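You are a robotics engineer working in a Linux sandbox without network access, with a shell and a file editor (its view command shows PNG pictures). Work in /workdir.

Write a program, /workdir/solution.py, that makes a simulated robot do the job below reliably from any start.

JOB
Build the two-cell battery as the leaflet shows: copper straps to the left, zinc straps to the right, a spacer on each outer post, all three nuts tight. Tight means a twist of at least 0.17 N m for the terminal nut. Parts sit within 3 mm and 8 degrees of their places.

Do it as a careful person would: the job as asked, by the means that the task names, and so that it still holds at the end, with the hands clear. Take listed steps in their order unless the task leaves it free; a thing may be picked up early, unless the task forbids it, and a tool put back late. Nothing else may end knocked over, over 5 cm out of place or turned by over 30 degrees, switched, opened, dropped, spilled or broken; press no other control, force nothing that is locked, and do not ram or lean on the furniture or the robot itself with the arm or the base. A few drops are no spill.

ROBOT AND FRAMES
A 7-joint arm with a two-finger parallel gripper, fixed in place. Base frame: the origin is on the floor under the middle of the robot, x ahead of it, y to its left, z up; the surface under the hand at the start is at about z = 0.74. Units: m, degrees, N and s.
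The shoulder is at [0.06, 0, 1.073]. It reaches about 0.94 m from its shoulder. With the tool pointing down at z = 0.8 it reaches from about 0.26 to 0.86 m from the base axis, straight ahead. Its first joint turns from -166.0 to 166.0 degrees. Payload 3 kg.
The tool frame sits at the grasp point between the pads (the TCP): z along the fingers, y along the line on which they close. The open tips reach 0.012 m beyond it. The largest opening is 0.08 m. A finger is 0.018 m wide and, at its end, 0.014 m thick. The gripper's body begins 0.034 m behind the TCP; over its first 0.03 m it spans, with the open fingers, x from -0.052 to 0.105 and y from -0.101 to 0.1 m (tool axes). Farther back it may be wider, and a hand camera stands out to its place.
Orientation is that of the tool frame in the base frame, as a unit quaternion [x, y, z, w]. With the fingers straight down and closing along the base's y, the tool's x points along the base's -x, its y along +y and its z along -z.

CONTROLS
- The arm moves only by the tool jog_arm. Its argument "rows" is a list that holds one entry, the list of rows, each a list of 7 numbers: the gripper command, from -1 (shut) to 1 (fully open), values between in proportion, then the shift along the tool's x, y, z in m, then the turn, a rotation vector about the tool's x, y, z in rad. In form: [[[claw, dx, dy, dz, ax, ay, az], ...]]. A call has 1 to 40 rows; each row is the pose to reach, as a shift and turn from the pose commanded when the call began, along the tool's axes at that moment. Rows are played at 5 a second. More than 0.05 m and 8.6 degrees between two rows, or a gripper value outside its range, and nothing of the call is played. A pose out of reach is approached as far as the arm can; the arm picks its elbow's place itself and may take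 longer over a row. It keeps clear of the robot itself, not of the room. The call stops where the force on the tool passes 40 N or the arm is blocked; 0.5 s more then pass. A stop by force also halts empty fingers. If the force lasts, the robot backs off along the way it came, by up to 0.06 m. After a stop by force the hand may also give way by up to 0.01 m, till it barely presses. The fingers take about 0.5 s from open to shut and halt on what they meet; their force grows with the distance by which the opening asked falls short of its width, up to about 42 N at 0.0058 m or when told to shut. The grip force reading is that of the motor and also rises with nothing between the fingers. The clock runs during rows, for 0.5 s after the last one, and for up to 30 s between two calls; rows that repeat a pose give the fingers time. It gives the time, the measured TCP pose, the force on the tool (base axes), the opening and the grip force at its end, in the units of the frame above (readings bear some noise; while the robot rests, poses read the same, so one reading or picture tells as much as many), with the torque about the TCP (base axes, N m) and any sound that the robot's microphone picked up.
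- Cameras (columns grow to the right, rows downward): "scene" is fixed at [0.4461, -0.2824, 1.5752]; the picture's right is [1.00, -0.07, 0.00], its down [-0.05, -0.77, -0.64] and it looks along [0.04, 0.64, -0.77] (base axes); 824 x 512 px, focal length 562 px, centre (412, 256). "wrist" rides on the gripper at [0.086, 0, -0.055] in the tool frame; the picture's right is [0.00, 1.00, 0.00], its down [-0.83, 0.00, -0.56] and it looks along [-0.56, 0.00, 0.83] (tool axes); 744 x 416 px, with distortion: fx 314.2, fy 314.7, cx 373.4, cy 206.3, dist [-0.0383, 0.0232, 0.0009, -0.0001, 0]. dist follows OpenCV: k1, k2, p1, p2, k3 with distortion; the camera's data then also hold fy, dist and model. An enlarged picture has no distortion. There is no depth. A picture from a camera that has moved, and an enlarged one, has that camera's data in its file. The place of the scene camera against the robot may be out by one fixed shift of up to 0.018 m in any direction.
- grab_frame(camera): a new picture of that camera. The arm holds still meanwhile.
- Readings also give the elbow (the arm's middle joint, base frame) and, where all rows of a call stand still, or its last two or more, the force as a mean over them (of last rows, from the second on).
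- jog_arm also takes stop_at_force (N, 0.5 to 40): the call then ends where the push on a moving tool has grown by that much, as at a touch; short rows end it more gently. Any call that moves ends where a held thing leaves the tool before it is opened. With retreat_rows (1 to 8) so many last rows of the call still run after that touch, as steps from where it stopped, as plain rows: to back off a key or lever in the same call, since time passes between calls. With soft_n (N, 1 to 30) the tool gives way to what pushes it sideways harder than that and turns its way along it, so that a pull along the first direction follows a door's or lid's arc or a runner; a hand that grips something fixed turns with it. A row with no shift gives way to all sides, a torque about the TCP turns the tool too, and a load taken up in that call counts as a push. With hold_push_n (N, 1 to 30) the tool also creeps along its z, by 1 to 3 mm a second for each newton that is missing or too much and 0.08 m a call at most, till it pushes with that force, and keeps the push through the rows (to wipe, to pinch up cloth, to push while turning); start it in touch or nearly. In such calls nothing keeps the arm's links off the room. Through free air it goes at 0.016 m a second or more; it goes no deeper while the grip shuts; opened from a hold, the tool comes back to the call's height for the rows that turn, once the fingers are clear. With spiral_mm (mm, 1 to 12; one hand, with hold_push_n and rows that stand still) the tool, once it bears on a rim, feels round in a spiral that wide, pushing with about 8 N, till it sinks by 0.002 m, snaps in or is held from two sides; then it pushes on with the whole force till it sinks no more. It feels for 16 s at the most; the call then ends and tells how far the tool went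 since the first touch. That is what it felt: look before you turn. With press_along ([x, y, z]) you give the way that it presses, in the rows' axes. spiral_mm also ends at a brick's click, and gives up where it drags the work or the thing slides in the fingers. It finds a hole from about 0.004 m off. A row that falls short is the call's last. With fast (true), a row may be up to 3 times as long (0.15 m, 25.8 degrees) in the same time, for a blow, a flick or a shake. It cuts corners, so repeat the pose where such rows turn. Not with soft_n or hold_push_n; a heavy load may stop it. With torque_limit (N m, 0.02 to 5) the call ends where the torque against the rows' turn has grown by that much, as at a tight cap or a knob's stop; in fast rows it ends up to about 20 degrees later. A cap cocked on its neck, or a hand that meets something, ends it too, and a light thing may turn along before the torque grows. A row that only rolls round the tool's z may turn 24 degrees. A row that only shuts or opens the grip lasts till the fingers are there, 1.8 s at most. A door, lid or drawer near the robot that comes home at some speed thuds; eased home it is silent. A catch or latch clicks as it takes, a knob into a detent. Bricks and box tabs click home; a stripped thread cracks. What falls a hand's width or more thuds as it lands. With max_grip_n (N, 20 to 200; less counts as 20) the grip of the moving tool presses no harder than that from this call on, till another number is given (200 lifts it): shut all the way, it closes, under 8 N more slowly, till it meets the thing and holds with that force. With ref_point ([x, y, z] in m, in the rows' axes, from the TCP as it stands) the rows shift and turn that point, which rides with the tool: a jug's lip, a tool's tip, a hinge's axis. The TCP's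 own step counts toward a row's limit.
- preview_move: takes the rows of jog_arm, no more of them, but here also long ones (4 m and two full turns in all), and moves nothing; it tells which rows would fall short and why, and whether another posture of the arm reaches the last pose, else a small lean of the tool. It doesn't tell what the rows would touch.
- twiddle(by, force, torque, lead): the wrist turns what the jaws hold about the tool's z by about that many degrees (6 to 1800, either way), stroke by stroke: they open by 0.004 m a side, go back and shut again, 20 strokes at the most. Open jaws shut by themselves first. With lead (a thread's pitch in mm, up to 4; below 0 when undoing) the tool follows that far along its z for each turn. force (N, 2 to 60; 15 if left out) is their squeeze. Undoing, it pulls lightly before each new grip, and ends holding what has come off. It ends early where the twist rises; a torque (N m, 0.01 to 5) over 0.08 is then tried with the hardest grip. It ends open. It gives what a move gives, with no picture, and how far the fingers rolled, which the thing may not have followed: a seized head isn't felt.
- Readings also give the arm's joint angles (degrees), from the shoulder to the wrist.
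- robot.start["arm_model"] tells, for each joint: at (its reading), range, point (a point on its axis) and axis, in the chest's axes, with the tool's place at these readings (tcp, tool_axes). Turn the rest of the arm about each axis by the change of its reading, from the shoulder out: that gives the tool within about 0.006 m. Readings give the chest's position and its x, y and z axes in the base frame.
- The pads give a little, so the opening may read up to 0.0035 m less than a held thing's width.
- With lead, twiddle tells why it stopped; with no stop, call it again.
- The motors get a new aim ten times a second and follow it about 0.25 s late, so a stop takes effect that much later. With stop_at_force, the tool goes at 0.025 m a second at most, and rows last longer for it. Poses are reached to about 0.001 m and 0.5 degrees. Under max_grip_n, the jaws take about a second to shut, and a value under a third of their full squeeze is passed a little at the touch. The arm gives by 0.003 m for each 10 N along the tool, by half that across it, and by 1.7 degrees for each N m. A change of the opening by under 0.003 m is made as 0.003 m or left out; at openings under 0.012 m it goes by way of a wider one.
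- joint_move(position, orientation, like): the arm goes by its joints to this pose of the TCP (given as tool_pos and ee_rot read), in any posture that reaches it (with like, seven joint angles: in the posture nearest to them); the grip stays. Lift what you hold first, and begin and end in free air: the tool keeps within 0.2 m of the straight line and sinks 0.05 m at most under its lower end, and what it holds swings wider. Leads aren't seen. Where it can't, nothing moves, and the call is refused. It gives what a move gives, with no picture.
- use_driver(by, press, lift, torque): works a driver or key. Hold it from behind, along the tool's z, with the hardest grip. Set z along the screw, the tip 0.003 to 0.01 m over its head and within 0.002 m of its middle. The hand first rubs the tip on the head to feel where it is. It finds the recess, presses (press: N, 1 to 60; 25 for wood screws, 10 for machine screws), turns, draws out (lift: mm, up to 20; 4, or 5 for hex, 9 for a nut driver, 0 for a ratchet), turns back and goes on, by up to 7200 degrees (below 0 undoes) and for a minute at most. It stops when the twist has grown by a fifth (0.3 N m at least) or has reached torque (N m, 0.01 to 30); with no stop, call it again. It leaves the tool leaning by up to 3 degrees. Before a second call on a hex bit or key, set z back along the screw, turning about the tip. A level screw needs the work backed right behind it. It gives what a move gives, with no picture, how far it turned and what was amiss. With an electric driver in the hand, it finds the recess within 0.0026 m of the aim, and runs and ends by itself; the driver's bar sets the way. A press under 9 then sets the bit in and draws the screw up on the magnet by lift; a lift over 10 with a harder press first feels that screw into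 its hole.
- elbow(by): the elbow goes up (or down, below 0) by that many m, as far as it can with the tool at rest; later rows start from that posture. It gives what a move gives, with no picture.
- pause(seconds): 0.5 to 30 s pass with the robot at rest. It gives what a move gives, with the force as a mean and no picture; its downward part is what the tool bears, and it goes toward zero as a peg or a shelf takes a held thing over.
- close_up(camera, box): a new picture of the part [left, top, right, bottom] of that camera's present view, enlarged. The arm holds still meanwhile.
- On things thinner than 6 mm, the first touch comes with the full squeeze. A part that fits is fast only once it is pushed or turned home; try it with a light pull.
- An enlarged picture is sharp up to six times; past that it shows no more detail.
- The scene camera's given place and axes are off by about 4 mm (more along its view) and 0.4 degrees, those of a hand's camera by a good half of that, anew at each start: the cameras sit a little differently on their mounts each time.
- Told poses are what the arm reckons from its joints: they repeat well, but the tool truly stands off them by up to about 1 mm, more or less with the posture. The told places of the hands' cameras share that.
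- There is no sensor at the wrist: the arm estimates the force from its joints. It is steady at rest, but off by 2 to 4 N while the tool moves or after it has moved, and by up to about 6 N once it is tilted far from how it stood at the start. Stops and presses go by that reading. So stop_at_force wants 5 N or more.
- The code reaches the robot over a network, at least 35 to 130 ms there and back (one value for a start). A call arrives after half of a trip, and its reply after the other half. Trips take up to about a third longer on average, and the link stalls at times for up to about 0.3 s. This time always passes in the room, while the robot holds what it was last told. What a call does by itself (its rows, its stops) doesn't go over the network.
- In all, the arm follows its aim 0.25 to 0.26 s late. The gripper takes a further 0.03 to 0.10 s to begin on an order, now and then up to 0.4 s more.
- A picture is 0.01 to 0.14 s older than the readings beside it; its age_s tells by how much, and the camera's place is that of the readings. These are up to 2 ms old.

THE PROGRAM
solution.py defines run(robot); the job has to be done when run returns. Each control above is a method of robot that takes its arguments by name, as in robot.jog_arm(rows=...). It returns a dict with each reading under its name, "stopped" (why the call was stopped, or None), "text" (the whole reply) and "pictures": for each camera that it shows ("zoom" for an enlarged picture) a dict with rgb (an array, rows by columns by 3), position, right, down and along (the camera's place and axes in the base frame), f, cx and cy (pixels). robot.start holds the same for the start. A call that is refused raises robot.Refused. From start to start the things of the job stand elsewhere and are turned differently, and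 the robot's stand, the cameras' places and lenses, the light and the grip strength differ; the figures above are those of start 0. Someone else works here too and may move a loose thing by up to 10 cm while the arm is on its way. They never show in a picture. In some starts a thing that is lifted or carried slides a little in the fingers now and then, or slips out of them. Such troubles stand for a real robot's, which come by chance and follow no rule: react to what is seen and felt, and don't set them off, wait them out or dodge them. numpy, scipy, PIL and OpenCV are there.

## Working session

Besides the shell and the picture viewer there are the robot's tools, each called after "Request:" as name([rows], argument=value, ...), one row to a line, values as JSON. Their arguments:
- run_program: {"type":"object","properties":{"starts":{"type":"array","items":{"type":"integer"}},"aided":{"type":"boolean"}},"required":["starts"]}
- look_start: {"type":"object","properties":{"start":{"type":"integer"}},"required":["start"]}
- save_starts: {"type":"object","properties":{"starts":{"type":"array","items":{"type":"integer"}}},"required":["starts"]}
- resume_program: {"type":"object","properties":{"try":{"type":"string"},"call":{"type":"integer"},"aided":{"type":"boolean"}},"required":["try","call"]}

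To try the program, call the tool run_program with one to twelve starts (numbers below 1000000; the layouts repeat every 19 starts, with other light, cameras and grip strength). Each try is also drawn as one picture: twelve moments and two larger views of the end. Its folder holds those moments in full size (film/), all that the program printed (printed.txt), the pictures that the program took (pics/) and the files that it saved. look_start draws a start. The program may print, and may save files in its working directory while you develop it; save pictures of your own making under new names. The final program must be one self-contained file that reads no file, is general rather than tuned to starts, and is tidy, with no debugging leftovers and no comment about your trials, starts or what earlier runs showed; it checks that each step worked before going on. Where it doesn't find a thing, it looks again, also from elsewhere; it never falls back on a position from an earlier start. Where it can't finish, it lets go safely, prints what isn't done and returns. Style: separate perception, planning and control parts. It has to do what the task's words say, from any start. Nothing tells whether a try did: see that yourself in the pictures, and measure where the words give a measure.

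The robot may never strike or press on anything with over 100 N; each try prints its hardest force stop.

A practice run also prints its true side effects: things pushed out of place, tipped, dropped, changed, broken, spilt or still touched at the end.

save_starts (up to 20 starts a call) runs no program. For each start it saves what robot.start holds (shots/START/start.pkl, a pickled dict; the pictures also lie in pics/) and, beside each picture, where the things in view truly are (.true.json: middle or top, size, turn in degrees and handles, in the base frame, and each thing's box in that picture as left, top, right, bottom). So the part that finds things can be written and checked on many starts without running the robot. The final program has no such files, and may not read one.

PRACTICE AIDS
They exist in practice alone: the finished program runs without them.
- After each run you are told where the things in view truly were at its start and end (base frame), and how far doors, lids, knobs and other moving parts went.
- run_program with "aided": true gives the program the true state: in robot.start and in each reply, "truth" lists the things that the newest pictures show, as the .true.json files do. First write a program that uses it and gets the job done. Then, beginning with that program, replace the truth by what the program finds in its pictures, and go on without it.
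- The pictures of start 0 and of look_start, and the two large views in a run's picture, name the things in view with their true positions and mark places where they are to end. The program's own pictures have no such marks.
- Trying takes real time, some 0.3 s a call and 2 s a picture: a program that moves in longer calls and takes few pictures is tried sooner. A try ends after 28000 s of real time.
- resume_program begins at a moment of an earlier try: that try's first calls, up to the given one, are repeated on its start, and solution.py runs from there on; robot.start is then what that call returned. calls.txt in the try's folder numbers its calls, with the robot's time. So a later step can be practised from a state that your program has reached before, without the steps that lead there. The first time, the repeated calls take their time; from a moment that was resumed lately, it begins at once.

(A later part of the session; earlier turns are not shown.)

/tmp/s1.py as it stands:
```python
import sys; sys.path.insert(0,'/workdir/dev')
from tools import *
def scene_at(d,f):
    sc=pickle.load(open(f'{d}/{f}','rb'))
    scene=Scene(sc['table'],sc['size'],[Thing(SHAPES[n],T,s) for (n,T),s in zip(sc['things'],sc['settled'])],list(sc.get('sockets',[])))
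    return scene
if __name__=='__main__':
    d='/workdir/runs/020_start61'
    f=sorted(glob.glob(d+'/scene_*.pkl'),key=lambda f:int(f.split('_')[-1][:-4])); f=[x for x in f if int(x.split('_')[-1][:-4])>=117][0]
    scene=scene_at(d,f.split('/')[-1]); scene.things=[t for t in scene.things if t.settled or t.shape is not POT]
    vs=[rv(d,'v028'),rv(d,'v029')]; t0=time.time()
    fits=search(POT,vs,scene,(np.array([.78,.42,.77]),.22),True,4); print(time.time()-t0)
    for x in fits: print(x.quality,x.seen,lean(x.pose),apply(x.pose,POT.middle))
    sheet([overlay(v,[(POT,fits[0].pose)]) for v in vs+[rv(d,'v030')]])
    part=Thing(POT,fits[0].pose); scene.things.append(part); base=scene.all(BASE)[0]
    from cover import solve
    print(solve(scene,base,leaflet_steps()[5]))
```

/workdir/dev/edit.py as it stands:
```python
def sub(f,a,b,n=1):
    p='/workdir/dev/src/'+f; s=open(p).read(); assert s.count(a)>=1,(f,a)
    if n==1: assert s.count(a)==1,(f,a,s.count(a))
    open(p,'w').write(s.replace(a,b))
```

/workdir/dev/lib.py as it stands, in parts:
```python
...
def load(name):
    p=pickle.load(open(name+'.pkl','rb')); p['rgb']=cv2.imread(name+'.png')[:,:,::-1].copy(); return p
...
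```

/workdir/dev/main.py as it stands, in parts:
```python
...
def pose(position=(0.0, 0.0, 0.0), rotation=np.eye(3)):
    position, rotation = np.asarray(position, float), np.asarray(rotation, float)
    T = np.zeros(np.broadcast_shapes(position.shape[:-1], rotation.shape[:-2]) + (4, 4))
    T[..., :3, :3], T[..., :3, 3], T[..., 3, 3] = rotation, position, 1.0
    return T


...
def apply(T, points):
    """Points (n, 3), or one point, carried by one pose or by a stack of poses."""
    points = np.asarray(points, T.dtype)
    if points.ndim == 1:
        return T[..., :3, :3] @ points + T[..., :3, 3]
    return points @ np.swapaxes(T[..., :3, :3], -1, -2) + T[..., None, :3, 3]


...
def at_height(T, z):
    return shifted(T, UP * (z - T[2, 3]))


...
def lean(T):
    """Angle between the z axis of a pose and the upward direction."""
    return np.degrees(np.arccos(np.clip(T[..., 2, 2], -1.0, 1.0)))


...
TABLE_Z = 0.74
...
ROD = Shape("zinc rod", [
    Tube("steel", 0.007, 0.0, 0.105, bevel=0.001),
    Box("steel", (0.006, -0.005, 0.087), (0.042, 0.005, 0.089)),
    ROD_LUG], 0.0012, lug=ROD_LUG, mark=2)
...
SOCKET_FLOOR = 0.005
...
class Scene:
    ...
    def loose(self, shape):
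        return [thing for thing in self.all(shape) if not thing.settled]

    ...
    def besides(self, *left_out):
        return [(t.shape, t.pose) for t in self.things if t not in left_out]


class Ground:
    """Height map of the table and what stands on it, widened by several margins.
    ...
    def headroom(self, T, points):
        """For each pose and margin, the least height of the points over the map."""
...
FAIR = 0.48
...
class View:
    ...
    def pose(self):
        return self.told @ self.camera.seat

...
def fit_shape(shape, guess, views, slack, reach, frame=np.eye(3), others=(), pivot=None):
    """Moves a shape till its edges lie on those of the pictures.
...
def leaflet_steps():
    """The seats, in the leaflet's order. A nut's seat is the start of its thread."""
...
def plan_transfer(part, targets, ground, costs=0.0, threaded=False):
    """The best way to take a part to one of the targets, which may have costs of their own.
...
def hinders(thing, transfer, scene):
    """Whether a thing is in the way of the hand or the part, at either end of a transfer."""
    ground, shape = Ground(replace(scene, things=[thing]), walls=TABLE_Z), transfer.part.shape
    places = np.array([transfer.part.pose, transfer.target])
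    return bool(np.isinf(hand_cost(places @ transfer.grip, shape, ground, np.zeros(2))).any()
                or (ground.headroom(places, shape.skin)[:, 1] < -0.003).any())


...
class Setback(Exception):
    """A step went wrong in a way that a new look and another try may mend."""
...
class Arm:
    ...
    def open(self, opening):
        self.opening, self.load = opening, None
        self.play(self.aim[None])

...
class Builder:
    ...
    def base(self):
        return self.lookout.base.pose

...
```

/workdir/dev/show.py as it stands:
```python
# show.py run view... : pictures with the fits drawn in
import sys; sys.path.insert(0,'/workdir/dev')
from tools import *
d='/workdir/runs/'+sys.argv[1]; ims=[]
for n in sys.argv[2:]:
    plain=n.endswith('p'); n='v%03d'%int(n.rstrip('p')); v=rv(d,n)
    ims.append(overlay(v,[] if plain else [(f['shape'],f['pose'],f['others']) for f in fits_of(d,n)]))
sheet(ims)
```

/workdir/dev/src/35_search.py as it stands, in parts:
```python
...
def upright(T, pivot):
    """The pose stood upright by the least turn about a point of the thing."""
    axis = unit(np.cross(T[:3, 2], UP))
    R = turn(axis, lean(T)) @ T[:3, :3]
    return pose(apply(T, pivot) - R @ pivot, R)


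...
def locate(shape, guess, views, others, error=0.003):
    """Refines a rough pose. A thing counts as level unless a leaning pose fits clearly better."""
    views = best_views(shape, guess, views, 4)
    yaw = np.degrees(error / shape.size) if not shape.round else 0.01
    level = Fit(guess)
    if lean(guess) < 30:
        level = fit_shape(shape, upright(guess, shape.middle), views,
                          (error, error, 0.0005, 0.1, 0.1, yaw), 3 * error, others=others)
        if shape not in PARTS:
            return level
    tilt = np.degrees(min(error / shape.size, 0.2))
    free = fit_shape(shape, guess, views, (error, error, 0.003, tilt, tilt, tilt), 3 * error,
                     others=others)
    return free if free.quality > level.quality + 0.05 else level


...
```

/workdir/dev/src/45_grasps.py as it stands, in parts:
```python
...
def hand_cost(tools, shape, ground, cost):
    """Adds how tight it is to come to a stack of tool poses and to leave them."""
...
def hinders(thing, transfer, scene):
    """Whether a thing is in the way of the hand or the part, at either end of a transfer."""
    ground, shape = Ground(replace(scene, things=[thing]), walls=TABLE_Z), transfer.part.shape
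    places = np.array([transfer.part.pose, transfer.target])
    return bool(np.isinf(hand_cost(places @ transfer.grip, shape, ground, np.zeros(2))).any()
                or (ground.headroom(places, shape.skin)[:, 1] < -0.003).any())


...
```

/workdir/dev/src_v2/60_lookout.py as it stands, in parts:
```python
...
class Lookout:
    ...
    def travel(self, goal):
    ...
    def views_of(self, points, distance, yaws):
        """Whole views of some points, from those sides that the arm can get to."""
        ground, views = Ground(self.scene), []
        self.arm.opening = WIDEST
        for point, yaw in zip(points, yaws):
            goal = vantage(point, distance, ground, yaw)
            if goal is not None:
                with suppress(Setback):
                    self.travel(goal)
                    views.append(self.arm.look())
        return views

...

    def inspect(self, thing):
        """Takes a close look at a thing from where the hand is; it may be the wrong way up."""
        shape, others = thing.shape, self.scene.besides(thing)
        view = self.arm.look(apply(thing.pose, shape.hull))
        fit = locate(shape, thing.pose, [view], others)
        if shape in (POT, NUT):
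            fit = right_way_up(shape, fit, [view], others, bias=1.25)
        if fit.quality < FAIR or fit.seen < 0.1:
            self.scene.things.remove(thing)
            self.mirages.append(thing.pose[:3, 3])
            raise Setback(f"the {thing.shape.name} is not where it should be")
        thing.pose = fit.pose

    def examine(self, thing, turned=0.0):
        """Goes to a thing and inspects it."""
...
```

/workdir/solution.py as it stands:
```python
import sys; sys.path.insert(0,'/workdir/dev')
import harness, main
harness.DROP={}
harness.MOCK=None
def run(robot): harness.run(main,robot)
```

View /tmp/m.png

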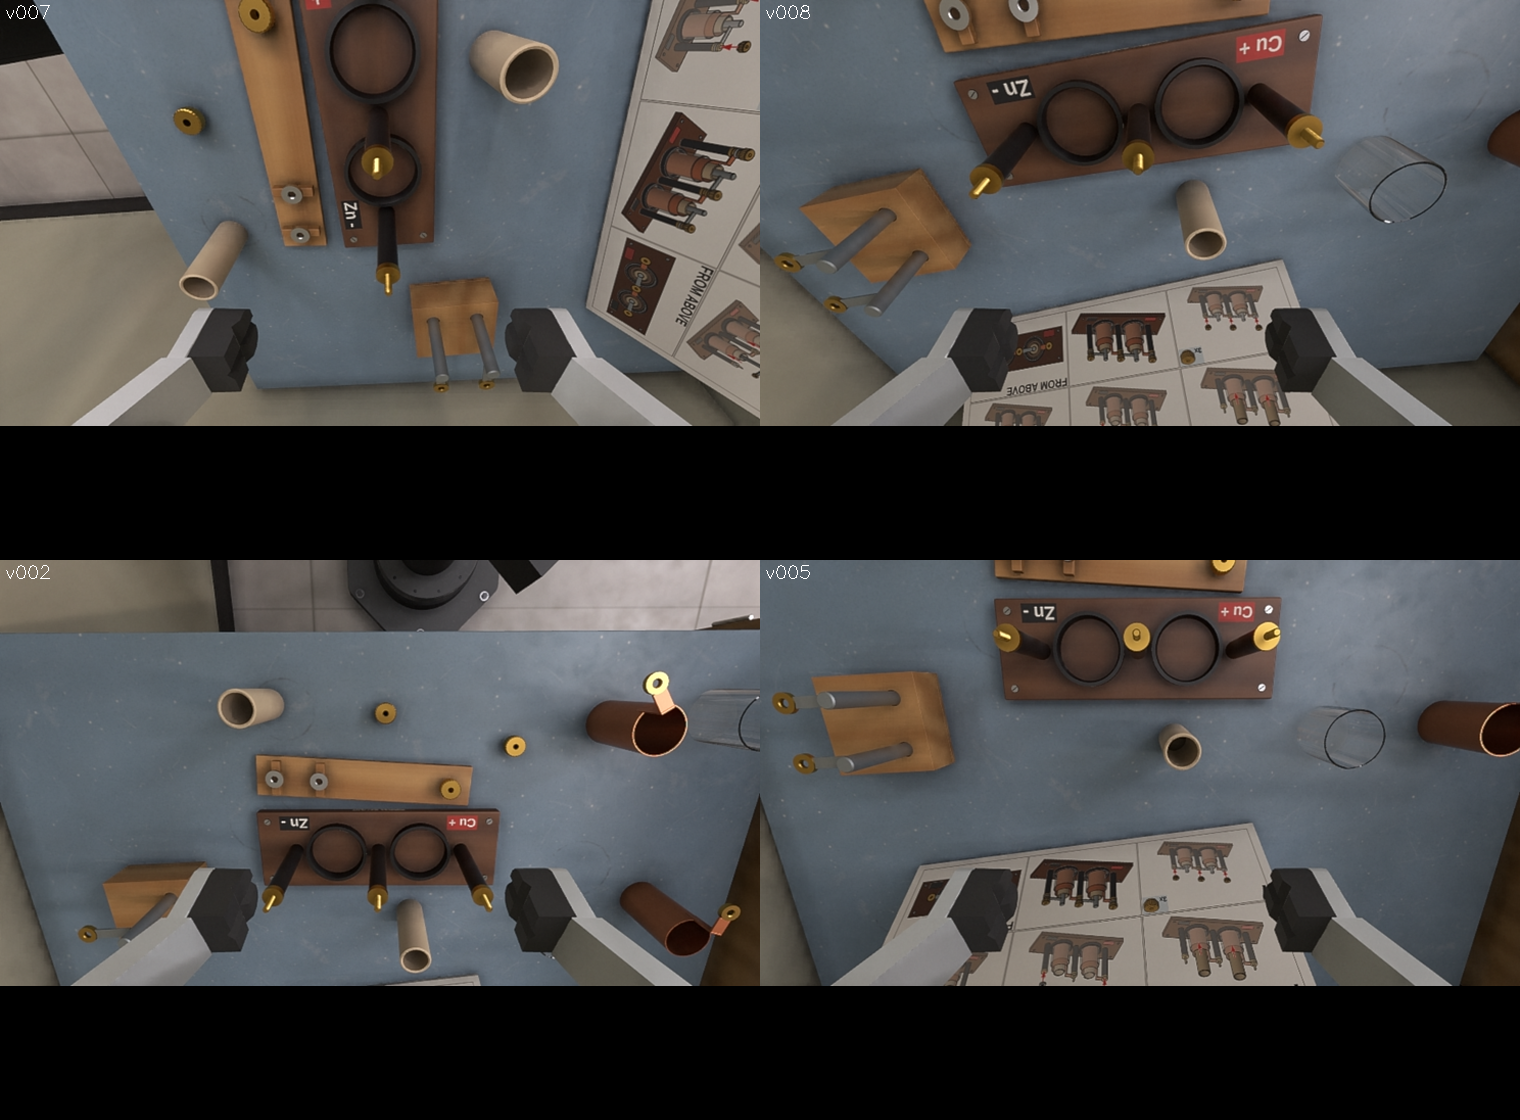

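```bash
cd /workdir; ls runs/022_start105/scene*; sed -n 45,110p runs/022_start105/log.txt | grep -v "^#" | cut -c1-200; cat > /tmp/s105.py <<'E'
import sys; sys.path.insert(0,'/tmp')
from s1 import *
d='/workdir/runs/022_start105'
fs=sorted(glob.glob(d+'/scene_*.pkl'),key=lambda f:int(f.split('_')[-1][:-4]))
scene=scene_at(d,fs[2].split('/')[-1]); base=scene.all(BASE)[0].pose; seat=leaflet_steps()[2]
for t in scene.things: print(t.shape.name,t.pose[:3,3],'%.1f'%lean(t.pose),t.settled)
for part in scene.loose(SLEEVE):
    target=base@seat.pose
    t=plan_transfer(part,target[None],Ground(scene,[part]),threaded=True); print(t.cost)
    if t.grip is not None:
        t.seat=seat
        print([x.shape.name for x in scene.things if x.shape in PARTS and not x.settled and x is not part and hinders(x,t,scene)])
E
python /tmp/s105.py
```

```text
runs/022_start105/scene.pkl
runs/022_start105/scene_105.pkl
runs/022_start105/scene_121.pkl
runs/022_start105/scene_137.pkl
runs/022_start105/scene_152.pkl
runs/022_start105/scene_167.pkl
runs/022_start105/scene_183.pkl
runs/022_start105/scene_202.pkl
runs/022_start105/scene_218.pkl
runs/022_start105/scene_227.pkl
runs/022_start105/scene_236.pkl
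runs/022_start105/scene_245.pkl
runs/022_start105/scene_254.pkl
runs/022_start105/scene_263.pkl
runs/022_start105/scene_272.pkl
runs/022_start105/scene_28.pkl
runs/022_start105/scene_50.pkl
runs/022_start105/scene_70.pkl
runs/022_start105/scene_88.pkl
  locate porous pot q0.00 s0.00 moved [0.0 0.0 0.0] rot [-0.1  0.2 -0. ] lean 0.0 TRUTH d=[0.8 2.1 0.6] tilt 0
  locate porous pot q0.90 s1.32 moved [0.6 0.6 -0.5] rot [-0. -0.  0.] lean 0.2 TRUTH d=[1.4 1.2 0.3] tilt 0
  locate zinc rod q0.00 s0.00 moved [0.0 0.0 0.0] rot [-0.1 -0.  -0. ] lean 0.0 TRUTH d=[1.1 0.9 0.9] tilt 0 dyaw -0.1
  locate zinc rod q0.00 s0.00 moved [0.0 0.0 0.0] rot [-0.1 -0.1  0. ] lean 0.0 TRUTH d=[1.1 1.4 0.5] tilt 0 dyaw 0.1
  locate nut q0.84 s0.60 moved [-0.3 2.0 -0.3] rot [-0.   0.1 -0. ] lean 0.0 TRUTH d=[1.5 3.6 0.7] tilt 0
  locate nut q0.84 s1.24 moved [0.3 0.1 -0.2] rot [-0.  0. -0.] lean 0.0 TRUTH d=[0.6 2.3 0.5] tilt 0
  locate nut q0.84 s1.01 moved [0.5 0.1 -0.3] rot [ 0. -0. -0.] lean 0.0 TRUTH d=[1.2 1.9 0.5] tilt 0
  locate spacer q0.00 s0.00 moved [0.0 0.0 0.0] rot [-0. -0. -0.] lean 0.0 TRUTH d=[1.1 1.5 1.2] tilt 0
  locate spacer q0.83 s0.84 moved [0.7 -0.8 -2.3] rot [ 1.4 -1.2 -0. ] lean 1.9 TRUTH d=[1.6 1.4 -1.4] tilt 0
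  locate jar q0.71 s1.00 moved [0.4 -0.5 0.1] rot [-0.   0.1 -0. ] lean 0.1 TRUTH d=[1.8 1.4 1.3] tilt 0
  search jar anyhow q0.75 s1.8 [0.499 0.518 0.741] l0 TRUTH d=[0.4 1.4 1.2] tilt 0 | q0.75 s1.8 [0.5   0.518 0.741] l0 TRUTH d=[0.5 1.5 0.6] tilt 0 | q0.75 s1.8 [0.5   0.518 0.741] l0 TRUTH d=[0.5 1.5
== left jar direct cost 1.9 depth 0.0180 off 0.0000 tilt 0/0 roll 52/-56 r 0.47 at [0.117 0.463 0.741]  [real 173 cpu 43 s 368 MB]
  locate jar q0.82 s1.00 moved [-0.6 -0.8 -0.8] rot [ 0.1  0.2 -0. ] lean 0.3 TRUTH d=[1.1 0.6 0.5] tilt 0
  locate_held jar q0.70 s0.76 moved [0.7 0.6 -0.6] rot [ 0.2 -0.  -0. ] lean 0.6 TRUTH d=[0.6 0.7 0.5] tilt 0
  locate jar q0.85 s0.84 moved [-0.4 0.5 0.2] rot [ 0.2 -0.3  0. ] lean 0.0 TRUTH d=[0.4 0.7 0.4] tilt 0
  SITS left jar [-0.1 0.6 0.2] lean 0.4 yaw 0.0
  SITS left jar [-0.1 0.6 0.2] lean 0.4 yaw 0.0
== right jar direct cost 1.9 depth 0.0180 off 0.0000 tilt 0/0 roll 25/-45 r 0.68 at [0.499 0.518 0.741]  [real 248 cpu 45 s 368 MB]
  locate jar q0.81 s1.00 moved [0.1 -1.0 -0.6] rot [-0.1 -0.   0. ] lean 0.1 TRUTH d=[0.5 0.4 0.6] tilt 0
  locate_held jar q0.77 s0.76 moved [0.2 0.7 -0.8] rot [-0.8  0.2  0. ] lean 0.7 TRUTH d=[0.8 0.7 0.3] tilt 0
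  locate jar q0.85 s0.89 moved [0.1 0.2 0.5] rot [ 0.2  0.3 -0. ] lean 0.1 TRUTH d=[0.7 0.7 0.5] tilt 0
  SITS right jar [0.1 0.0 0.5] lean 0.3 yaw 0.0
  SITS right jar [0.1 0.0 0.5] lean 0.3 yaw 0.0
== left copper sleeve STAGE copper sleeve 0>0 cost 6.2 depth 0.0180 off 0.0000 tilt 0/0 roll 99/47 r 0.66 at [0.307 0.607 0.744]  [real 321 cpu 50 s 368 MB]
leaflet [0.709  0.4213 0.74  ] 35.6 False
base [0.4943 0.3111 0.7401] 0.4 True
rod block [0.7359 0.174  0.7405] 0.1 False
parts board [0.4451 0.2387 0.7401] 0.1 False
copper sleeve [0.3073 0.6074 0.7436] 0.2 False
copper sleeve [0.198  0.3866 0.7351] 1.8 False
porous pot [0.4569 0.1022 0.7406] 0.2 False
porous pot [0.5326 0.4062 0.7403] 0.2 False
zinc rod [0.6998 0.1714 0.7454] 0.1 False
zinc rod [0.7347 0.2099 0.745 ] 0.1 False
nut [0.3717 0.2006 0.741 ] 0.1 False
nut [0.3796 0.3132 0.7485] 0.0 False
nut [0.2952 0.3299 0.7405] 0.0 False
spacer [0.5111 0.1635 0.7572] 0.0 False
spacer [0.4787 0.2005 0.7546] 1.9 False
jar [0.4584 0.3467 0.7524] 0.0 True
jar [0.5297 0.2758 0.7525] 0.1 True
1.6086860663902673
[]
1.3675841325962024
['copper sleeve', 'porous pot', 'porous pot', 'zinc rod', 'zinc rod', 'nut', 'nut', 'nut', 'spacer', 'spacer']
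```

```bash
cd /workdir; sed -n 298,304p runs/022_start105/log.txt | cut -c1-200; python dev/show.py 022_start105 $(sed -n 300p runs/022_start105/log.txt | grep -oE "v[0-9]+" | sed 's/v0*//') 11 12
```

```text
== left copper sleeve STAGE zinc rod 0>90 cost 29.1 depth 0.0455 off 0.0101 tilt 52/38 roll -90/125 r 0.71 at [0.735 0.208 0.745]  [real 758 cpu 91 s 368 MB]
#219 jog n=25  t=567 p=[0.7127, 0.2451, 0.9306] F=[-0.8, 0.0, -1.0] M=0.25 g=0 w=0.0797 j=[44, 45, -16, 81, -38, 74, 114]  
#220 jog n=9  t=569 p=[0.7187, 0.2593, 0.8497] F=[-0.9, 0.6, -0.6] M=0.37 g=0 w=0.0797 j=[53, 59, -30, 75, -27, 68, 119]  
#221 look v046 f=484
  locate zinc rod q0.95 s0.02 moved [-0.2 -0.1 0.0] rot [-0.  0.  0.] lean 0.0 TRUTH d=[0.8 -1.8 0.7] tilt 0 dyaw 2.9
!! left copper sleeve: the zinc rod is not where it should be
#222 jog n=1  t=570 p=[0.7186, 0.2591, 0.8497] F=[-1.0, 0.7, -0.6] M=0.37 g=0 w=0.0797 j=[53, 59, -30, 75, -27, 68, 119]  
```

View /tmp/m.png

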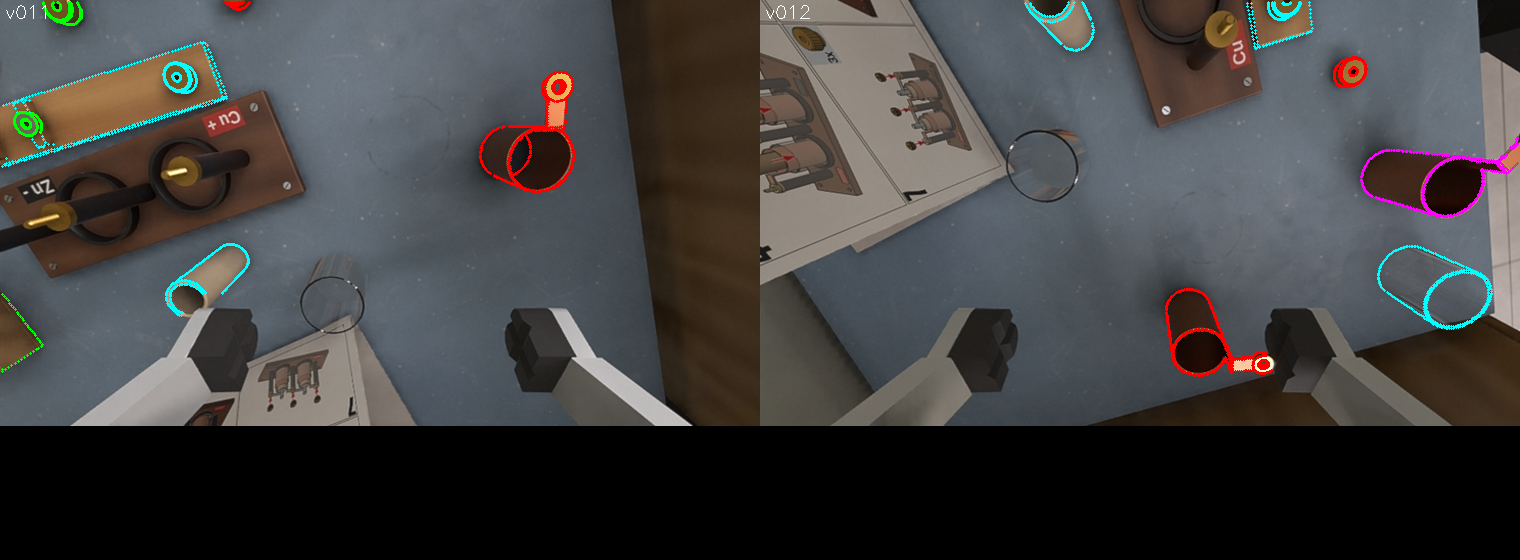

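```bash
cd /workdir/dev; python - <<'E'
from edit import sub
sub('45_grasps.py','''    places = np.array([transfer.part.pose, transfer.target])
    return bool(np.isinf(hand_cost(places @ transfer.grip, shape, ground, np.zeros(2))).any()
                or (ground.headroom(places, shape.skin)[:, 1] < -0.003).any())
''','''    ground.maps[ground.maps <= TABLE_Z] = 0.0
    places = np.array([transfer.part.pose, transfer.target])
    return bool(np.isinf(hand_cost(places @ transfer.grip, shape, ground, np.zeros(2))).any()
                or (ground.headroom(places, shape.skin)[:, 1] < -0.003).any())
''')
sub('45_grasps.py','''    ground, shape = Ground(replace(scene, things=[thing]), walls=TABLE_Z), transfer.part.shape
    ground.maps[ground.maps <= TABLE_Z] = 0.0
''','''    ground, shape = Ground(replace(scene, things=[thing]), walls=0.0), transfer.part.shape
    ground.maps[ground.maps < TABLE_Z + 0.001] = 0.0
''')
sub('35_search.py','''        level = fit_shape(shape, upright(guess, shape.middle), views,
                          (error, error, 0.0005, 0.1, 0.1, yaw), 3 * error, others=others)
''','''        standing, floor = upright(guess, shape.middle), TABLE_Z + SOCKET_FLOOR * (shape is ROD)
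        if standing[2, 3] < floor + 0.004:
            standing = at_height(standing, floor)
        level = fit_shape(shape, standing, views, (error, error, 0.0005, 0.1, 0.1, yaw), 3 * error,
                          others=others)
''')
sub('35_search.py','''    return free if free.quality > level.quality + 0.05 else level
''','''    sunk = max(TABLE_Z - 0.001 - apply(free.pose, shape.hull)[:, 2].min(), 0.0)
    return free if free.quality > level.quality + 0.05 + 30.0 * sunk else level
''')
sub('60_lookout.py','''    def inspect(self, thing):
        """Takes a close look at a thing from where the hand is; it may be the wrong way up."""
        shape, others = thing.shape, self.scene.besides(thing)
''','''    def inspect(self, thing, stay=False):
        """Takes a close look at a thing from where the hand is, or else from a better place."""
        shape, others, here = thing.shape, self.scene.besides(thing), self.arm.aim
''')
sub('60_lookout.py','''        if fit.quality < FAIR or fit.seen < 0.1:
            self.scene.things.remove(thing)
            self.mirages.append(thing.pose[:3, 3])
            raise Setback(f"the {thing.shape.name} is not where it should be")
        thing.pose = fit.pose
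''','''        if fit.seen < 0.1 and not stay:
            self.examine(thing)
            self.travel(here)
        elif fit.seen < 0.1 or fit.quality < FAIR:
            self.scene.things.remove(thing)
            self.mirages.append(thing.pose[:3, 3])
            raise Setback(f"the {shape.name} is not where it should be")
        else:
            thing.pose = fit.pose
''')
sub('60_lookout.py','''        self.travel(goal)
        self.inspect(thing)
''','''        self.travel(goal)
        self.inspect(thing, stay=True)
''')
E
python build.py; python /tmp/s105.py | tail -4; grep -n "locate " ../runs/022_start*/log.txt | grep -oE "locate [a-z ]+ q[0-9.]+ s[0-9.]+" | awk '{n=$2; if(NF==5) n=$2"_"$3; s=substr($NF,2)+0; if(!(n in m)|| (s<m[n]&&s>0.0)) m[n]=s} END{for(k in m) print k,m[k]}'
```

```text
1.6086860663902673
[]
1.3675841325962024
[]
jar 0.74
spacer 0.73
nut 0.43
rod_block 0.2
copper_sleeve 0.5
parts_board 0.94
zinc_rod 0.02
porous_pot 0.03
```

```bash
free -m; cat /sys/fs/cgroup/memory.max /sys/fs/cgroup/memory.peak 2>/dev/null; nproc; df -h /workdir | tail -1; du -sh /workdir/runs; cd /workdir; awk 'length>100' dev/main.py | wc -l; cp dev/main.py solution.py
```

```text
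               total        used        free      shared  buff/cache   available
Mem:            3984         354        3343          13         525        3630
Swap:              0           0           0
2
/dev/vda        252G  4.4G   77G   6% /
2.9G	/workdir/runs
5
```

Request:
run_program(starts=[124,106,110,111,102,107,115,113])

```text
start 124: the program ran to its end; ended at 1589 s after 474 calls; force stops 0; side effects: none; picture: runs/023_start124/film.png
truly, at the start (base frame, m): battery jar middle [0.407, 0.52, 0.769], turned 126.0 degrees; copper sleeve middle [0.197, 0.369, 0.785], turned 79.0 degrees; porous pot middle [0.532, 0.405, 0.781], turned 37.0 degrees; zinc rod middle [0.718, 0.152, 0.797], turned -42.0 degrees; spacer washer middle [0.477, 0.199, 0.758], turned -48.0 degrees; battery jar middle [0.116, 0.462, 0.769], turned 111.0 degrees; copper sleeve middle [0.291, 0.598, 0.785], turned 30.0 degrees; porous pot middle [0.456, 0.1, 0.781], turned 112.0 degrees; zinc rod middle [0.753, 0.191, 0.797], turned -42.0 degrees; spacer washer middle [0.51, 0.162, 0.758], turned -48.0 degrees; terminal nut middle [0.371, 0.199, 0.747], turned 124.0 degrees; terminal nut middle [0.379, 0.311, 0.755], turned -179.0 degrees; terminal nut middle [0.294, 0.328, 0.747], turned 163.0 degrees; 20 g calibration weight middle [0.092, 0.728, 0.916], turned -45.0 degrees; weight tray middle [0.078, 0.742, 0.907], turned -45.0 degrees; 50 g calibration weight middle [0.069, 0.751, 0.92], turned -45.0 degrees
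truly, at the end (base frame, m): battery jar middle [0.458, 0.345, 0.781], turned 104.0 degrees; copper sleeve middle [0.446, 0.357, 0.801], turned -45.0 degrees; porous pot middle [0.529, 0.274, 0.797], turned -30.0 degrees; zinc rod middle [0.548, 0.256, 0.813], turned -46.0 degrees; spacer washer middle [0.564, 0.239, 0.844], turned -33.0 degrees; battery jar middle [0.529, 0.274, 0.781], turned 66.0 degrees; copper sleeve middle [0.517, 0.287, 0.801], turned -45.0 degrees; porous pot middle [0.459, 0.345, 0.797], turned -175.0 degrees; zinc rod middle [0.477, 0.327, 0.813], turned -46.0 degrees; spacer washer middle [0.423, 0.381, 0.848], turned -4.0 degrees; terminal nut middle [0.423, 0.38, 0.857], turned 114.0 degrees; terminal nut middle [0.564, 0.239, 0.857], turned 158.0 degrees; terminal nut middle [0.494, 0.31, 0.857], turned 103.0 degrees; parts board middle [0.444, 0.236, 0.748], turned -48.0 degrees; rod block middle [0.735, 0.172, 0.76], turned -42.0 degrees; leaflet middle [0.761, 0.497, 0.873], turned -37.0 degrees
left jar: the part slipped out of the fingers
The battery is built and its three nuts are tight.

start 106: the program ran to its end; ended at 2757 s after 862 calls; force stops 0; side effects: none; picture: runs/023_start106/film.png
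truly, at the start (base frame, m): battery jar middle [0.131, 0.623, 0.769], turned -26.0 degrees; copper sleeve middle [0.332, 0.618, 0.785], turned -62.0 degrees; porous pot middle [0.513, 0.324, 0.781], turned 121.0 degrees; zinc rod middle [0.702, 0.361, 0.797], turned -14.0 degrees; spacer washer middle [0.441, 0.292, 0.758], turned -42.0 degrees; battery jar middle [0.288, 0.475, 0.769], turned -84.0 degrees; copper sleeve middle [0.488, 0.544, 0.785], turned 66.0 degrees; porous pot middle [0.593, 0.239, 0.781], turned 34.0 degrees; zinc rod middle [0.715, 0.412, 0.797], turned -14.0 degrees; spacer washer middle [0.478, 0.259, 0.758], turned -42.0 degrees; terminal nut middle [0.193, 0.505, 0.747], turned 55.0 degrees; terminal nut middle [0.333, 0.297, 0.747], turned 83.0 degrees; terminal nut middle [0.467, 0.356, 0.747], turned -151.0 degrees; parts board middle [0.404, 0.325, 0.748], turned -42.0 degrees
truly, at the end (base frame, m): battery jar middle [0.528, 0.415, 0.781], turned -61.0 degrees; copper sleeve middle [0.517, 0.428, 0.801], turned -45.0 degrees; porous pot middle [0.528, 0.415, 0.797], turned 166.0 degrees; zinc rod middle [0.547, 0.398, 0.813], turned -46.0 degrees; spacer washer middle [0.564, 0.381, 0.844], turned 5.0 degrees; battery jar middle [0.457, 0.487, 0.781], turned -24.0 degrees; copper sleeve middle [0.446, 0.498, 0.801], turned -45.0 degrees; porous pot middle [0.459, 0.486, 0.797], turned 94.0 degrees; zinc rod middle [0.477, 0.468, 0.813], turned -45.0 degrees; spacer washer middle [0.422, 0.522, 0.848], turned 19.0 degrees; terminal nut middle [0.493, 0.451, 0.857], turned 53.0 degrees; terminal nut middle [0.423, 0.522, 0.857], turned 53.0 degrees; terminal nut middle [0.564, 0.381, 0.857], turned -164.0 degrees; rod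 block middle [0.708, 0.387, 0.76], turned -14.0 degrees; parts board middle [0.404, 0.325, 0.748], turned -42.0 degrees; leaflet middle [0.74, 0.644, 0.873], turned -49.0 degrees
truly, parts that move: lab balance tare button slides from 0 (shut) to 2 (open) mm: -0 at the start, -0 to -0 on the way, -0 at the end; lab balance side door slides from 0 (shut) to 108 (open) mm: 0 at the start, 0 to 0 on the way, 0 at the end
The battery is built and its three nuts are tight.

start 110: the program ran to its end; ended at 1613 s after 454 calls; force stops 0; side effects: none; picture: runs/023_start110/film.png
truly, at the start (base frame, m): battery jar middle [0.308, 0.432, 0.769], turned -117.0 degrees; copper sleeve middle [0.228, 0.589, 0.785], turned -65.0 degrees; porous pot middle [0.678, 0.416, 0.781], turned -57.0 degrees; zinc rod middle [0.816, 0.265, 0.797], turned -42.0 degrees; spacer washer middle [0.53, 0.279, 0.758], turned -44.0 degrees; battery jar middle [0.204, 0.47, 0.769], turned 31.0 degrees; copper sleeve middle [0.352, 0.533, 0.785], turned 34.0 degrees; porous pot middle [0.627, 0.084, 0.781], turned 14.0 degrees; zinc rod middle [0.851, 0.303, 0.797], turned -42.0 degrees; spacer washer middle [0.566, 0.244, 0.758], turned -44.0 degrees; terminal nut middle [0.43, 0.287, 0.747], turned -35.0 degrees; terminal nut middle [0.336, 0.366, 0.747], turned 137.0 degrees; terminal nut middle [0.496, 0.166, 0.747], turned -57.0 degrees; parts board middle [0.494, 0.314, 0.748], turned -44.0 degrees
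truly, at the end (base frame, m): battery jar middle [0.529, 0.415, 0.781], turned -132.0 degrees; copper sleeve middle [0.586, 0.358, 0.801], turned -46.0 degrees; porous pot middle [0.599, 0.345, 0.797], turned 34.0 degrees; zinc rod middle [0.548, 0.398, 0.813], turned -45.0 degrees; spacer washer middle [0.635, 0.31, 0.844], turned 2.0 degrees; battery jar middle [0.598, 0.346, 0.781], turned 2.0 degrees; copper sleeve middle [0.516, 0.427, 0.801], turned -47.0 degrees; porous pot middle [0.529, 0.416, 0.797], turned 74.0 degrees; zinc rod middle [0.618, 0.327, 0.813], turned -45.0 degrees; spacer washer middle [0.493, 0.451, 0.848], turned -31.0 degrees; terminal nut middle [0.635, 0.31, 0.857], turned -59.0 degrees; terminal nut middle [0.564, 0.381, 0.857], turned 138.0 degrees; terminal nut middle [0.493, 0.451, 0.857], turned -3.0 degrees; parts board middle [0.494, 0.314, 0.748], turned -44.0 degrees; rod block middle [0.833, 0.285, 0.76], turned -42.0 degrees; leaflet middle [0.833, 0.572, 0.873], turned -43.0 degrees
truly, parts that move: lab balance tare button slides from 0 (shut) to 2 (open) mm: -0 at the start, -0 to -0 on the way, -0 at the end; lab balance side door slides from 0 (shut) to 108 (open) mm: 0 at the start, 0 to 0 on the way, 0 at the end
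left copper sleeve: the part slipped out of the fingers
The battery is built and its three nuts are tight.

start 111: the program ran to its end; ended at 1771 s after 535 calls; force stops 0; side effects: none; picture: runs/023_start111/film.png
truly, at the start (base frame, m): battery jar middle [0.387, 0.545, 0.769], turned -160.0 degrees; copper sleeve middle [0.273, 0.511, 0.785], turned -150.0 degrees; porous pot middle [0.668, 0.064, 0.781], turned -152.0 degrees; zinc rod middle [0.754, 0.311, 0.797], turned -50.0 degrees; spacer washer middle [0.469, 0.285, 0.758], turned -45.0 degrees; battery jar middle [0.147, 0.53, 0.769], turned -98.0 degrees; copper sleeve middle [0.339, 0.731, 0.785], turned -28.0 degrees; porous pot middle [0.773, 0.201, 0.781], turned 121.0 degrees; zinc rod middle [0.794, 0.345, 0.797], turned -50.0 degrees; spacer washer middle [0.504, 0.25, 0.758], turned -45.0 degrees; terminal nut middle [0.255, 0.403, 0.747], turned -143.0 degrees; terminal nut middle [0.293, 0.435, 0.747], turned 146.0 degrees; terminal nut middle [0.545, 0.282, 0.747], turned 6.0 degrees; parts board middle [0.433, 0.32, 0.748], turned -45.0 degrees
truly, at the end (base frame, m): battery jar middle [0.564, 0.381, 0.781], turned 5.0 degrees; copper sleeve middle [0.482, 0.463, 0.801], turned -45.0 degrees; porous pot middle [0.564, 0.381, 0.797], turned -16.0 degrees; zinc rod middle [0.512, 0.433, 0.813], turned -45.0 degrees; spacer washer middle [0.6, 0.346, 0.844], turned -15.0 degrees; battery jar middle [0.494, 0.451, 0.781], turned -113.0 degrees; copper sleeve middle [0.552, 0.393, 0.801], turned -45.0 degrees; porous pot middle [0.493, 0.45, 0.797], turned -164.0 degrees; zinc rod middle [0.582, 0.362, 0.813], turned -45.0 degrees; spacer washer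 middle [0.459, 0.486, 0.848], turned -1.0 degrees; terminal nut middle [0.529, 0.416, 0.857], turned 176.0 degrees; terminal nut middle [0.458, 0.487, 0.857], turned 140.0 degrees; terminal nut middle [0.599, 0.345, 0.857], turned 36.0 degrees; rod block middle [0.773, 0.329, 0.76], turned -50.0 degrees; parts board middle [0.433, 0.32, 0.748], turned -45.0 degrees; leaflet middle [0.784, 0.609, 0.873], turned -34.0 degrees
truly, parts that move: lab balance tare button slides from 0 (shut) to 2 (open) mm: -0 at the start, -0 to -0 on the way, -0 at the end; lab balance side door slides from 0 (shut) to 108 (open) mm: 0 at the start, 0 to 0 on the way, 0 at the end
middle nut: the nut is not where it should be
The battery is built and its three nuts are tight.

start 102: the program ran to its end; ended at 1514 s after 439 calls; force stops 0; side effects: none; picture: runs/023_start102/film.png
truly, at the start (base frame, m): battery jar middle [0.489, -0.427, 0.769], turned -1.0 degrees; copper sleeve middle [0.312, -0.25, 0.785], turned -96.0 degrees; porous pot middle [0.076, -0.645, 0.781], turned 122.0 degrees; zinc rod middle [0.335, -0.597, 0.797], turned -133.0 degrees; spacer washer middle [0.155, -0.448, 0.758], turned -134.0 degrees; battery jar middle [0.62, -0.293, 0.769], turned 81.0 degrees; copper sleeve middle [0.408, -0.163, 0.785], turned -53.0 degrees; porous pot middle [0.146, -0.369, 0.781], turned 146.0 degrees; zinc rod middle [0.372, -0.633, 0.797], turned -133.0 degrees; spacer washer middle [0.12, -0.484, 0.758], turned -134.0 degrees; terminal nut middle [0.241, -0.346, 0.755], turned -168.0 degrees; terminal nut middle [0.251, -0.449, 0.747], turned -92.0 degrees; terminal nut middle [0.166, -0.527, 0.747], turned 18.0 degrees;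 parts board middle [0.19, -0.412, 0.748], turned -134.0 degrees
truly, at the end (base frame, m): battery jar middle [0.309, -0.493, 0.781], turned 55.0 degrees; copper sleeve middle [0.393, -0.411, 0.801], turned -135.0 degrees; porous pot middle [0.311, -0.494, 0.797], turned -163.0 degrees; zinc rod middle [0.292, -0.512, 0.813], turned -136.0 degrees; spacer washer middle [0.274, -0.529, 0.844], turned -119.0 degrees; battery jar middle [0.38, -0.423, 0.781], turned 137.0 degrees; copper sleeve middle [0.322, -0.482, 0.801], turned -135.0 degrees; porous pot middle [0.38, -0.423, 0.797], turned -154.0 degrees; zinc rod middle [0.362, -0.442, 0.813], turned -136.0 degrees; spacer washer middle [0.416, -0.387, 0.848], turned -92.0 degrees; terminal nut middle [0.345, -0.458, 0.857], turned -134.0 degrees; terminal nut middle [0.274, -0.529, 0.857], turned 141.0 degrees; terminal nut middle [0.416, -0.387, 0.857], turned 25.0 degrees; rod block middle [0.354, -0.614, 0.76], turned -133.0 degrees; parts board middle [0.19, -0.412, 0.748], turned -134.0 degrees; leaflet middle [0.565, -0.686, 0.873], turned -128.0 degrees
The battery is built and its three nuts are tight.

start 107: the program ran to its end; ended at 2272 s after 729 calls; force stops 0; side effects: none; picture: runs/023_start107/film.png
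truly, at the start (base frame, m): battery jar middle [0.143, 0.679, 0.769], turned -14.0 degrees; copper sleeve middle [0.515, 0.597, 0.785], turned 74.0 degrees; porous pot middle [0.665, 0.146, 0.781], turned -56.0 degrees; zinc rod middle [0.693, 0.337, 0.797], turned -46.0 degrees; spacer washer middle [0.395, 0.446, 0.758], turned -48.0 degrees; battery jar middle [0.322, 0.675, 0.769], turned -176.0 degrees; copper sleeve middle [0.287, 0.827, 0.785], turned -93.0 degrees; porous pot middle [0.626, 0.551, 0.781], turned 159.0 degrees; zinc rod middle [0.73, 0.373, 0.797], turned -46.0 degrees; spacer washer middle [0.428, 0.409, 0.758], turned -48.0 degrees; terminal nut middle [0.255, 0.463, 0.747], turned -81.0 degrees; terminal nut middle [0.322, 0.407, 0.747], turned -126.0 degrees; terminal nut middle [0.473, 0.335, 0.747], turned -176.0 degrees; parts board middle [0.361, 0.484, 0.748], turned -48.0 degrees
truly, at the end (base frame, m): battery jar middle [0.458, 0.558, 0.781], turned 16.0 degrees; copper sleeve middle [0.446, 0.569, 0.801], turned -45.0 degrees; porous pot middle [0.528, 0.486, 0.797], turned 109.0 degrees; zinc rod middle [0.548, 0.468, 0.813], turned -45.0 degrees; spacer washer middle [0.564, 0.451, 0.844], turned -3.0 degrees; battery jar middle [0.528, 0.487, 0.781], turned -176.0 degrees; copper sleeve middle [0.517, 0.499, 0.801], turned -46.0 degrees; porous pot middle [0.459, 0.557, 0.797], turned -156.0 degrees; zinc rod middle [0.476, 0.54, 0.813], turned -45.0 degrees; spacer washer middle [0.422, 0.593, 0.848], turned 12.0 degrees; terminal nut middle [0.423, 0.593, 0.857], turned -96.0 degrees; terminal nut middle [0.493, 0.522, 0.857], turned -127.0 degrees; terminal nut middle [0.564, 0.451, 0.857], turned -133.0 degrees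; rod block middle [0.711, 0.355, 0.76], turned -46.0 degrees; parts board middle [0.361, 0.484, 0.748], turned -48.0 degrees; leaflet middle [0.763, 0.685, 0.873], turned -44.0 degrees
truly, parts that move: lab balance tare button slides from 0 (shut) to 2 (open) mm: -0 at the start, -0 to -0 on the way, -0 at the end
right copper sleeve: the part slipped out of the fingers
right zinc rod: the part slipped out of the fingers
right nut: the part slipped out of the fingers
The battery is built and its three nuts are tight.

start 115: the program ran to its end; ended at 1527 s after 449 calls; force stops 0; side effects: none; picture: runs/023_start115/film.png
truly, at the start (base frame, m): battery jar middle [0.1, 0.586, 0.769], turned 120.0 degrees; copper sleeve middle [0.342, 0.306, 0.785], turned -64.0 degrees; porous pot middle [0.712, 0.453, 0.781], turned -43.0 degrees; zinc rod middle [0.644, 0.3, 0.797], turned -72.0 degrees; spacer washer middle [0.433, 0.32, 0.758], turned -45.0 degrees; battery jar middle [0.244, 0.568, 0.769], turned 87.0 degrees; copper sleeve middle [0.544, 0.534, 0.785], turned -54.0 degrees; porous pot middle [0.52, 0.22, 0.781], turned 17.0 degrees; zinc rod middle [0.693, 0.317, 0.797], turned -72.0 degrees; spacer washer middle [0.469, 0.285, 0.758], turned -45.0 degrees; terminal nut middle [0.355, 0.502, 0.747], turned -53.0 degrees; terminal nut middle [0.38, 0.444, 0.747], turned 144.0 degrees; terminal nut middle [0.415, 0.386, 0.749], turned 28.0 degrees; parts board middle [0.398, 0.356, 0.748], turned -45.0 degrees
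truly, at the end (base frame, m): battery jar middle [0.529, 0.416, 0.781], turned 90.0 degrees; copper sleeve middle [0.446, 0.499, 0.801], turned -46.0 degrees; porous pot middle [0.528, 0.416, 0.797], turned 2.0 degrees; zinc rod middle [0.476, 0.468, 0.813], turned -45.0 degrees; spacer washer middle [0.423, 0.522, 0.848], turned -30.0 degrees; battery jar middle [0.457, 0.487, 0.781], turned -49.0 degrees; copper sleeve middle [0.516, 0.428, 0.801], turned -45.0 degrees; porous pot middle [0.458, 0.487, 0.797], turned 77.0 degrees; zinc rod middle [0.548, 0.397, 0.813], turned -46.0 degrees; spacer washer middle [0.564, 0.381, 0.844], turned -31.0 degrees; terminal nut middle [0.423, 0.522, 0.857], turned -1.0 degrees; terminal nut middle [0.564, 0.381, 0.857], turned 23.0 degrees; terminal nut middle [0.493, 0.451, 0.857], turned 93.0 degrees; rod block middle [0.668, 0.31, 0.76], turned -72.0 degrees; parts board middle [0.398, 0.356, 0.748], turned -45.0 degrees; leaflet middle [0.775, 0.625, 0.873], turned -43.0 degrees
middle nut: the nut is not where it should be
The battery is built and its three nuts are tight.

start 113: the program ran to its end; ended at 1608 s after 499 calls; force stops 0; side effects: none; picture: runs/023_start113/film.png
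truly, at the start (base frame, m): battery jar middle [0.369, 0.328, 0.769], turned -21.0 degrees; copper sleeve middle [0.405, 0.668, 0.785], turned 72.0 degrees; porous pot middle [0.912, 0.31, 0.781], turned -122.0 degrees; zinc rod middle [0.716, 0.144, 0.797], turned -34.0 degrees; spacer washer middle [0.536, 0.294, 0.758], turned -44.0 degrees; battery jar middle [0.319, 0.432, 0.769], turned 162.0 degrees; copper sleeve middle [0.561, 0.583, 0.785], turned 135.0 degrees; porous pot middle [0.623, 0.129, 0.781], turned -14.0 degrees; zinc rod middle [0.745, 0.187, 0.797], turned -34.0 degrees; spacer washer middle [0.572, 0.26, 0.758], turned -44.0 degrees; terminal nut middle [0.453, 0.365, 0.755], turned 172.0 degrees; terminal nut middle [0.518, 0.396, 0.747], turned -173.0 degrees; terminal nut middle [0.467, 0.266, 0.747], turned -122.0 degrees; parts board middle [0.5, 0.329, 0.748], turned -44.0 degrees
truly, at the end (base frame, m): battery jar middle [0.635, 0.38, 0.781], turned -6.0 degrees; copper sleeve middle [0.552, 0.463, 0.801], turned -45.0 degrees; porous pot middle [0.635, 0.38, 0.797], turned -16.0 degrees; zinc rod middle [0.653, 0.362, 0.813], turned -45.0 degrees; spacer washer middle [0.671, 0.345, 0.844], turned -15.0 degrees; battery jar middle [0.565, 0.451, 0.781], turned 162.0 degrees; copper sleeve middle [0.622, 0.392, 0.801], turned -46.0 degrees; porous pot middle [0.565, 0.449, 0.797], turned 46.0 degrees; zinc rod middle [0.583, 0.433, 0.813], turned -45.0 degrees; spacer washer middle [0.529, 0.487, 0.848], turned -19.0 degrees; terminal nut middle [0.529, 0.486, 0.857], turned -172.0 degrees; terminal nut middle [0.67, 0.345, 0.857], turned -110.0 degrees; terminal nut middle [0.6, 0.416, 0.857], turned -93.0 degrees; rod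 block middle [0.73, 0.166, 0.76], turned -34.0 degrees; parts board middle [0.5, 0.329, 0.748], turned -44.0 degrees; leaflet middle [0.738, 0.677, 0.873], turned -52.0 degrees
right porous pot: the hand met something on its way to the part
right porous pot: the hand met something on its way to the part
right porous pot: the hand met something on its way to the part
right porous pot: the hand met something on its way to the part
right porous pot: the hand met something on its way to the part
right porous pot: the hand met something on its way to the part
right porous pot: the hand met something on its way to the part
right porous pot: the hand met something on its way to the part
middle nut: the nut is not where it should be
The battery is built and its three nuts are tight.
```

```bash
cd /workdir; ls runs/023_start113 runs/023_start113/pics | head -20; head -5 runs/023_start113/calls.txt | cut -c1-300; grep -n "stopped\|Stopped\|blocked\|short" runs/023_start113/calls.txt | cut -c1-260 | head -30
```

```text
runs/023_start113:
calls.txt
film
film.png
pics
printed.txt
solution.py

runs/023_start113/pics:
000_scene.json
000_scene.png
000_wrist.json
000_wrist.png
002_zoom.json
002_zoom.png
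005_zoom.json
005_zoom.png
007_zoom.json
007_zoom.png
010_zoom.json
1 2.5 s jog_arm
2 2.5 s close_up
3 6.8 s jog_arm
4 6.8 s close_up
5 9.8 s jog_arm
```

```bash
cd /workdir; cat runs/023_start111/pics/002_zoom.json | head -c 600; echo; cat > dev/pl.py <<'E'
import sys,glob,json,re
d='/workdir/runs/'+sys.argv[1]
calls={int(l.split()[0]):l.split() for l in open(d+'/calls.txt') if l.split() and l.split()[0].isdigit()}
out=[]
for f in sorted(glob.glob(d+'/pics/*_zoom.json')):
    n=int(f.split('/')[-1].split('_')[0]); j=json.load(open(f))
    out.append('%d%s'%(n,'W' if j['f']<340 else ''))
print(' '.join(out)); print('twiddles',[n for n,c in calls.items() if c[-1]=='twiddle'])
E
for s in 111 115 113 106 107 124; do echo $s; python dev/pl.py 023_start$s; done
```

```text
{"position": [0.2933, 0.2503, 1.3183], "right": [-0.7316, 0.6818, -0.0003], "down": [0.6103, 0.6551, 0.4456], "along": [0.304, 0.3258, -0.8953], "f": 311.4, "cx": 373.0, "cy": 207.0, "age_s": 0.052}
111
2W 5W 7W 10W 12W 15W 17W 20W 22W 25W 28 35 45 49 57 66 71 80 84 92 94 100 105 113 116 121 132 135 142 151 153 159 163 170 172 178 182 189 192 197 200 208 210 216 219 226 229 234 238 245 254 262 346 348 352W 354W 356 361 365 372 381 389 472 474 479 483 489 498 506 587
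twiddles [211, 219, 298, 330, 338, 417, 441, 449, 528]
115
2W 5W 7W 10W 12W 15W 17W 20W 22W 25W 28 36 46 50 57 67 71 77 82 89 91 97 102 109 112 117 129 131 137 148 150 156 160 167 170 175 179 186 188 193 197 203 206 211 215 222 224 230 234 240 249 257 297 300 304W 306W 308 311 316 320 326 335 343 382 384 389 392 399 409 417 457 495
twiddles [209, 217, 254, 289, 297, 334, 359, 367, 404, 442]
113
2W 5W 7W 10W 12W 15W 17W 20W 22W 25W 28 35 44 47 53 65 68 74 78 87 91 98 102 111 114 119 128 131 137W 140W 142 149W 151W 153 160W 162W 164 171W 173W 175 182W 184W 186 193W 195W 197 204W 206W 208 215W 217W 219 225 235 237 242 253 255 261 264 271 273 279 283 289 291 297 299 305 307 313 316 323 326 331 335 341 350 358 397 399 403W 405W 407 412 417 423 432 440 479 481 486 489 495 504 512 550
twiddles [302, 310, 347, 379, 387, 424, 447, 455, 492]
106
2W 5W 7W 10W 12W 15W 17W 20W 22W 25W 28 35 46 49 55 65 68 74 85 87 93 98 105 107 113 117 125 127 133 143 145 151 161 164 169 173 181 183 189 193 201 203 208 213 220 222 228 232 240 242 247 251 258 267 276 360 444 526 528 534 537 544 554 562 643 645 650 654 660 669 676 759 841 921
twiddles [225, 233, 313, 392, 472, 496, 505, 584, 608, 616, 695, 775, 855]
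107
2W 5W 7W 10W 12W 15W 17W 20W 22W 25W 28 35 45 48 54 66 69 75 79 88 93 103W 106W 109 117 121 129 132 137 148 152 158 167 170 175 178 186 188 194 198 204 206 212 216 224 226 235W 238W 240 245 250 256 258 264 267 273 282 290 375 458 540 542 547 551 558 567 575 657 659 667W 670W 672 677 681 688 697 704 785
twiddles [239, 247, 326, 406, 485, 510, 518, 597, 635, 643, 722]
124
2W 5W 7W 10W 12W 15W 17W 20W 22W 25W 28 38W 41W 44 50 63 72 79 89 98 105 109 116 118 124 129 135 138 143 152 154 160 169 179 181 186 191 198 200 206 210 218 220 225 228 235 237 242 247 253 255 261 264 270 280 288 328 330 335 338 344 354 362 407 409 414 417 424 434 442 483 521
twiddles [237, 246, 283, 306, 315, 358, 382, 391, 428, 467]
```

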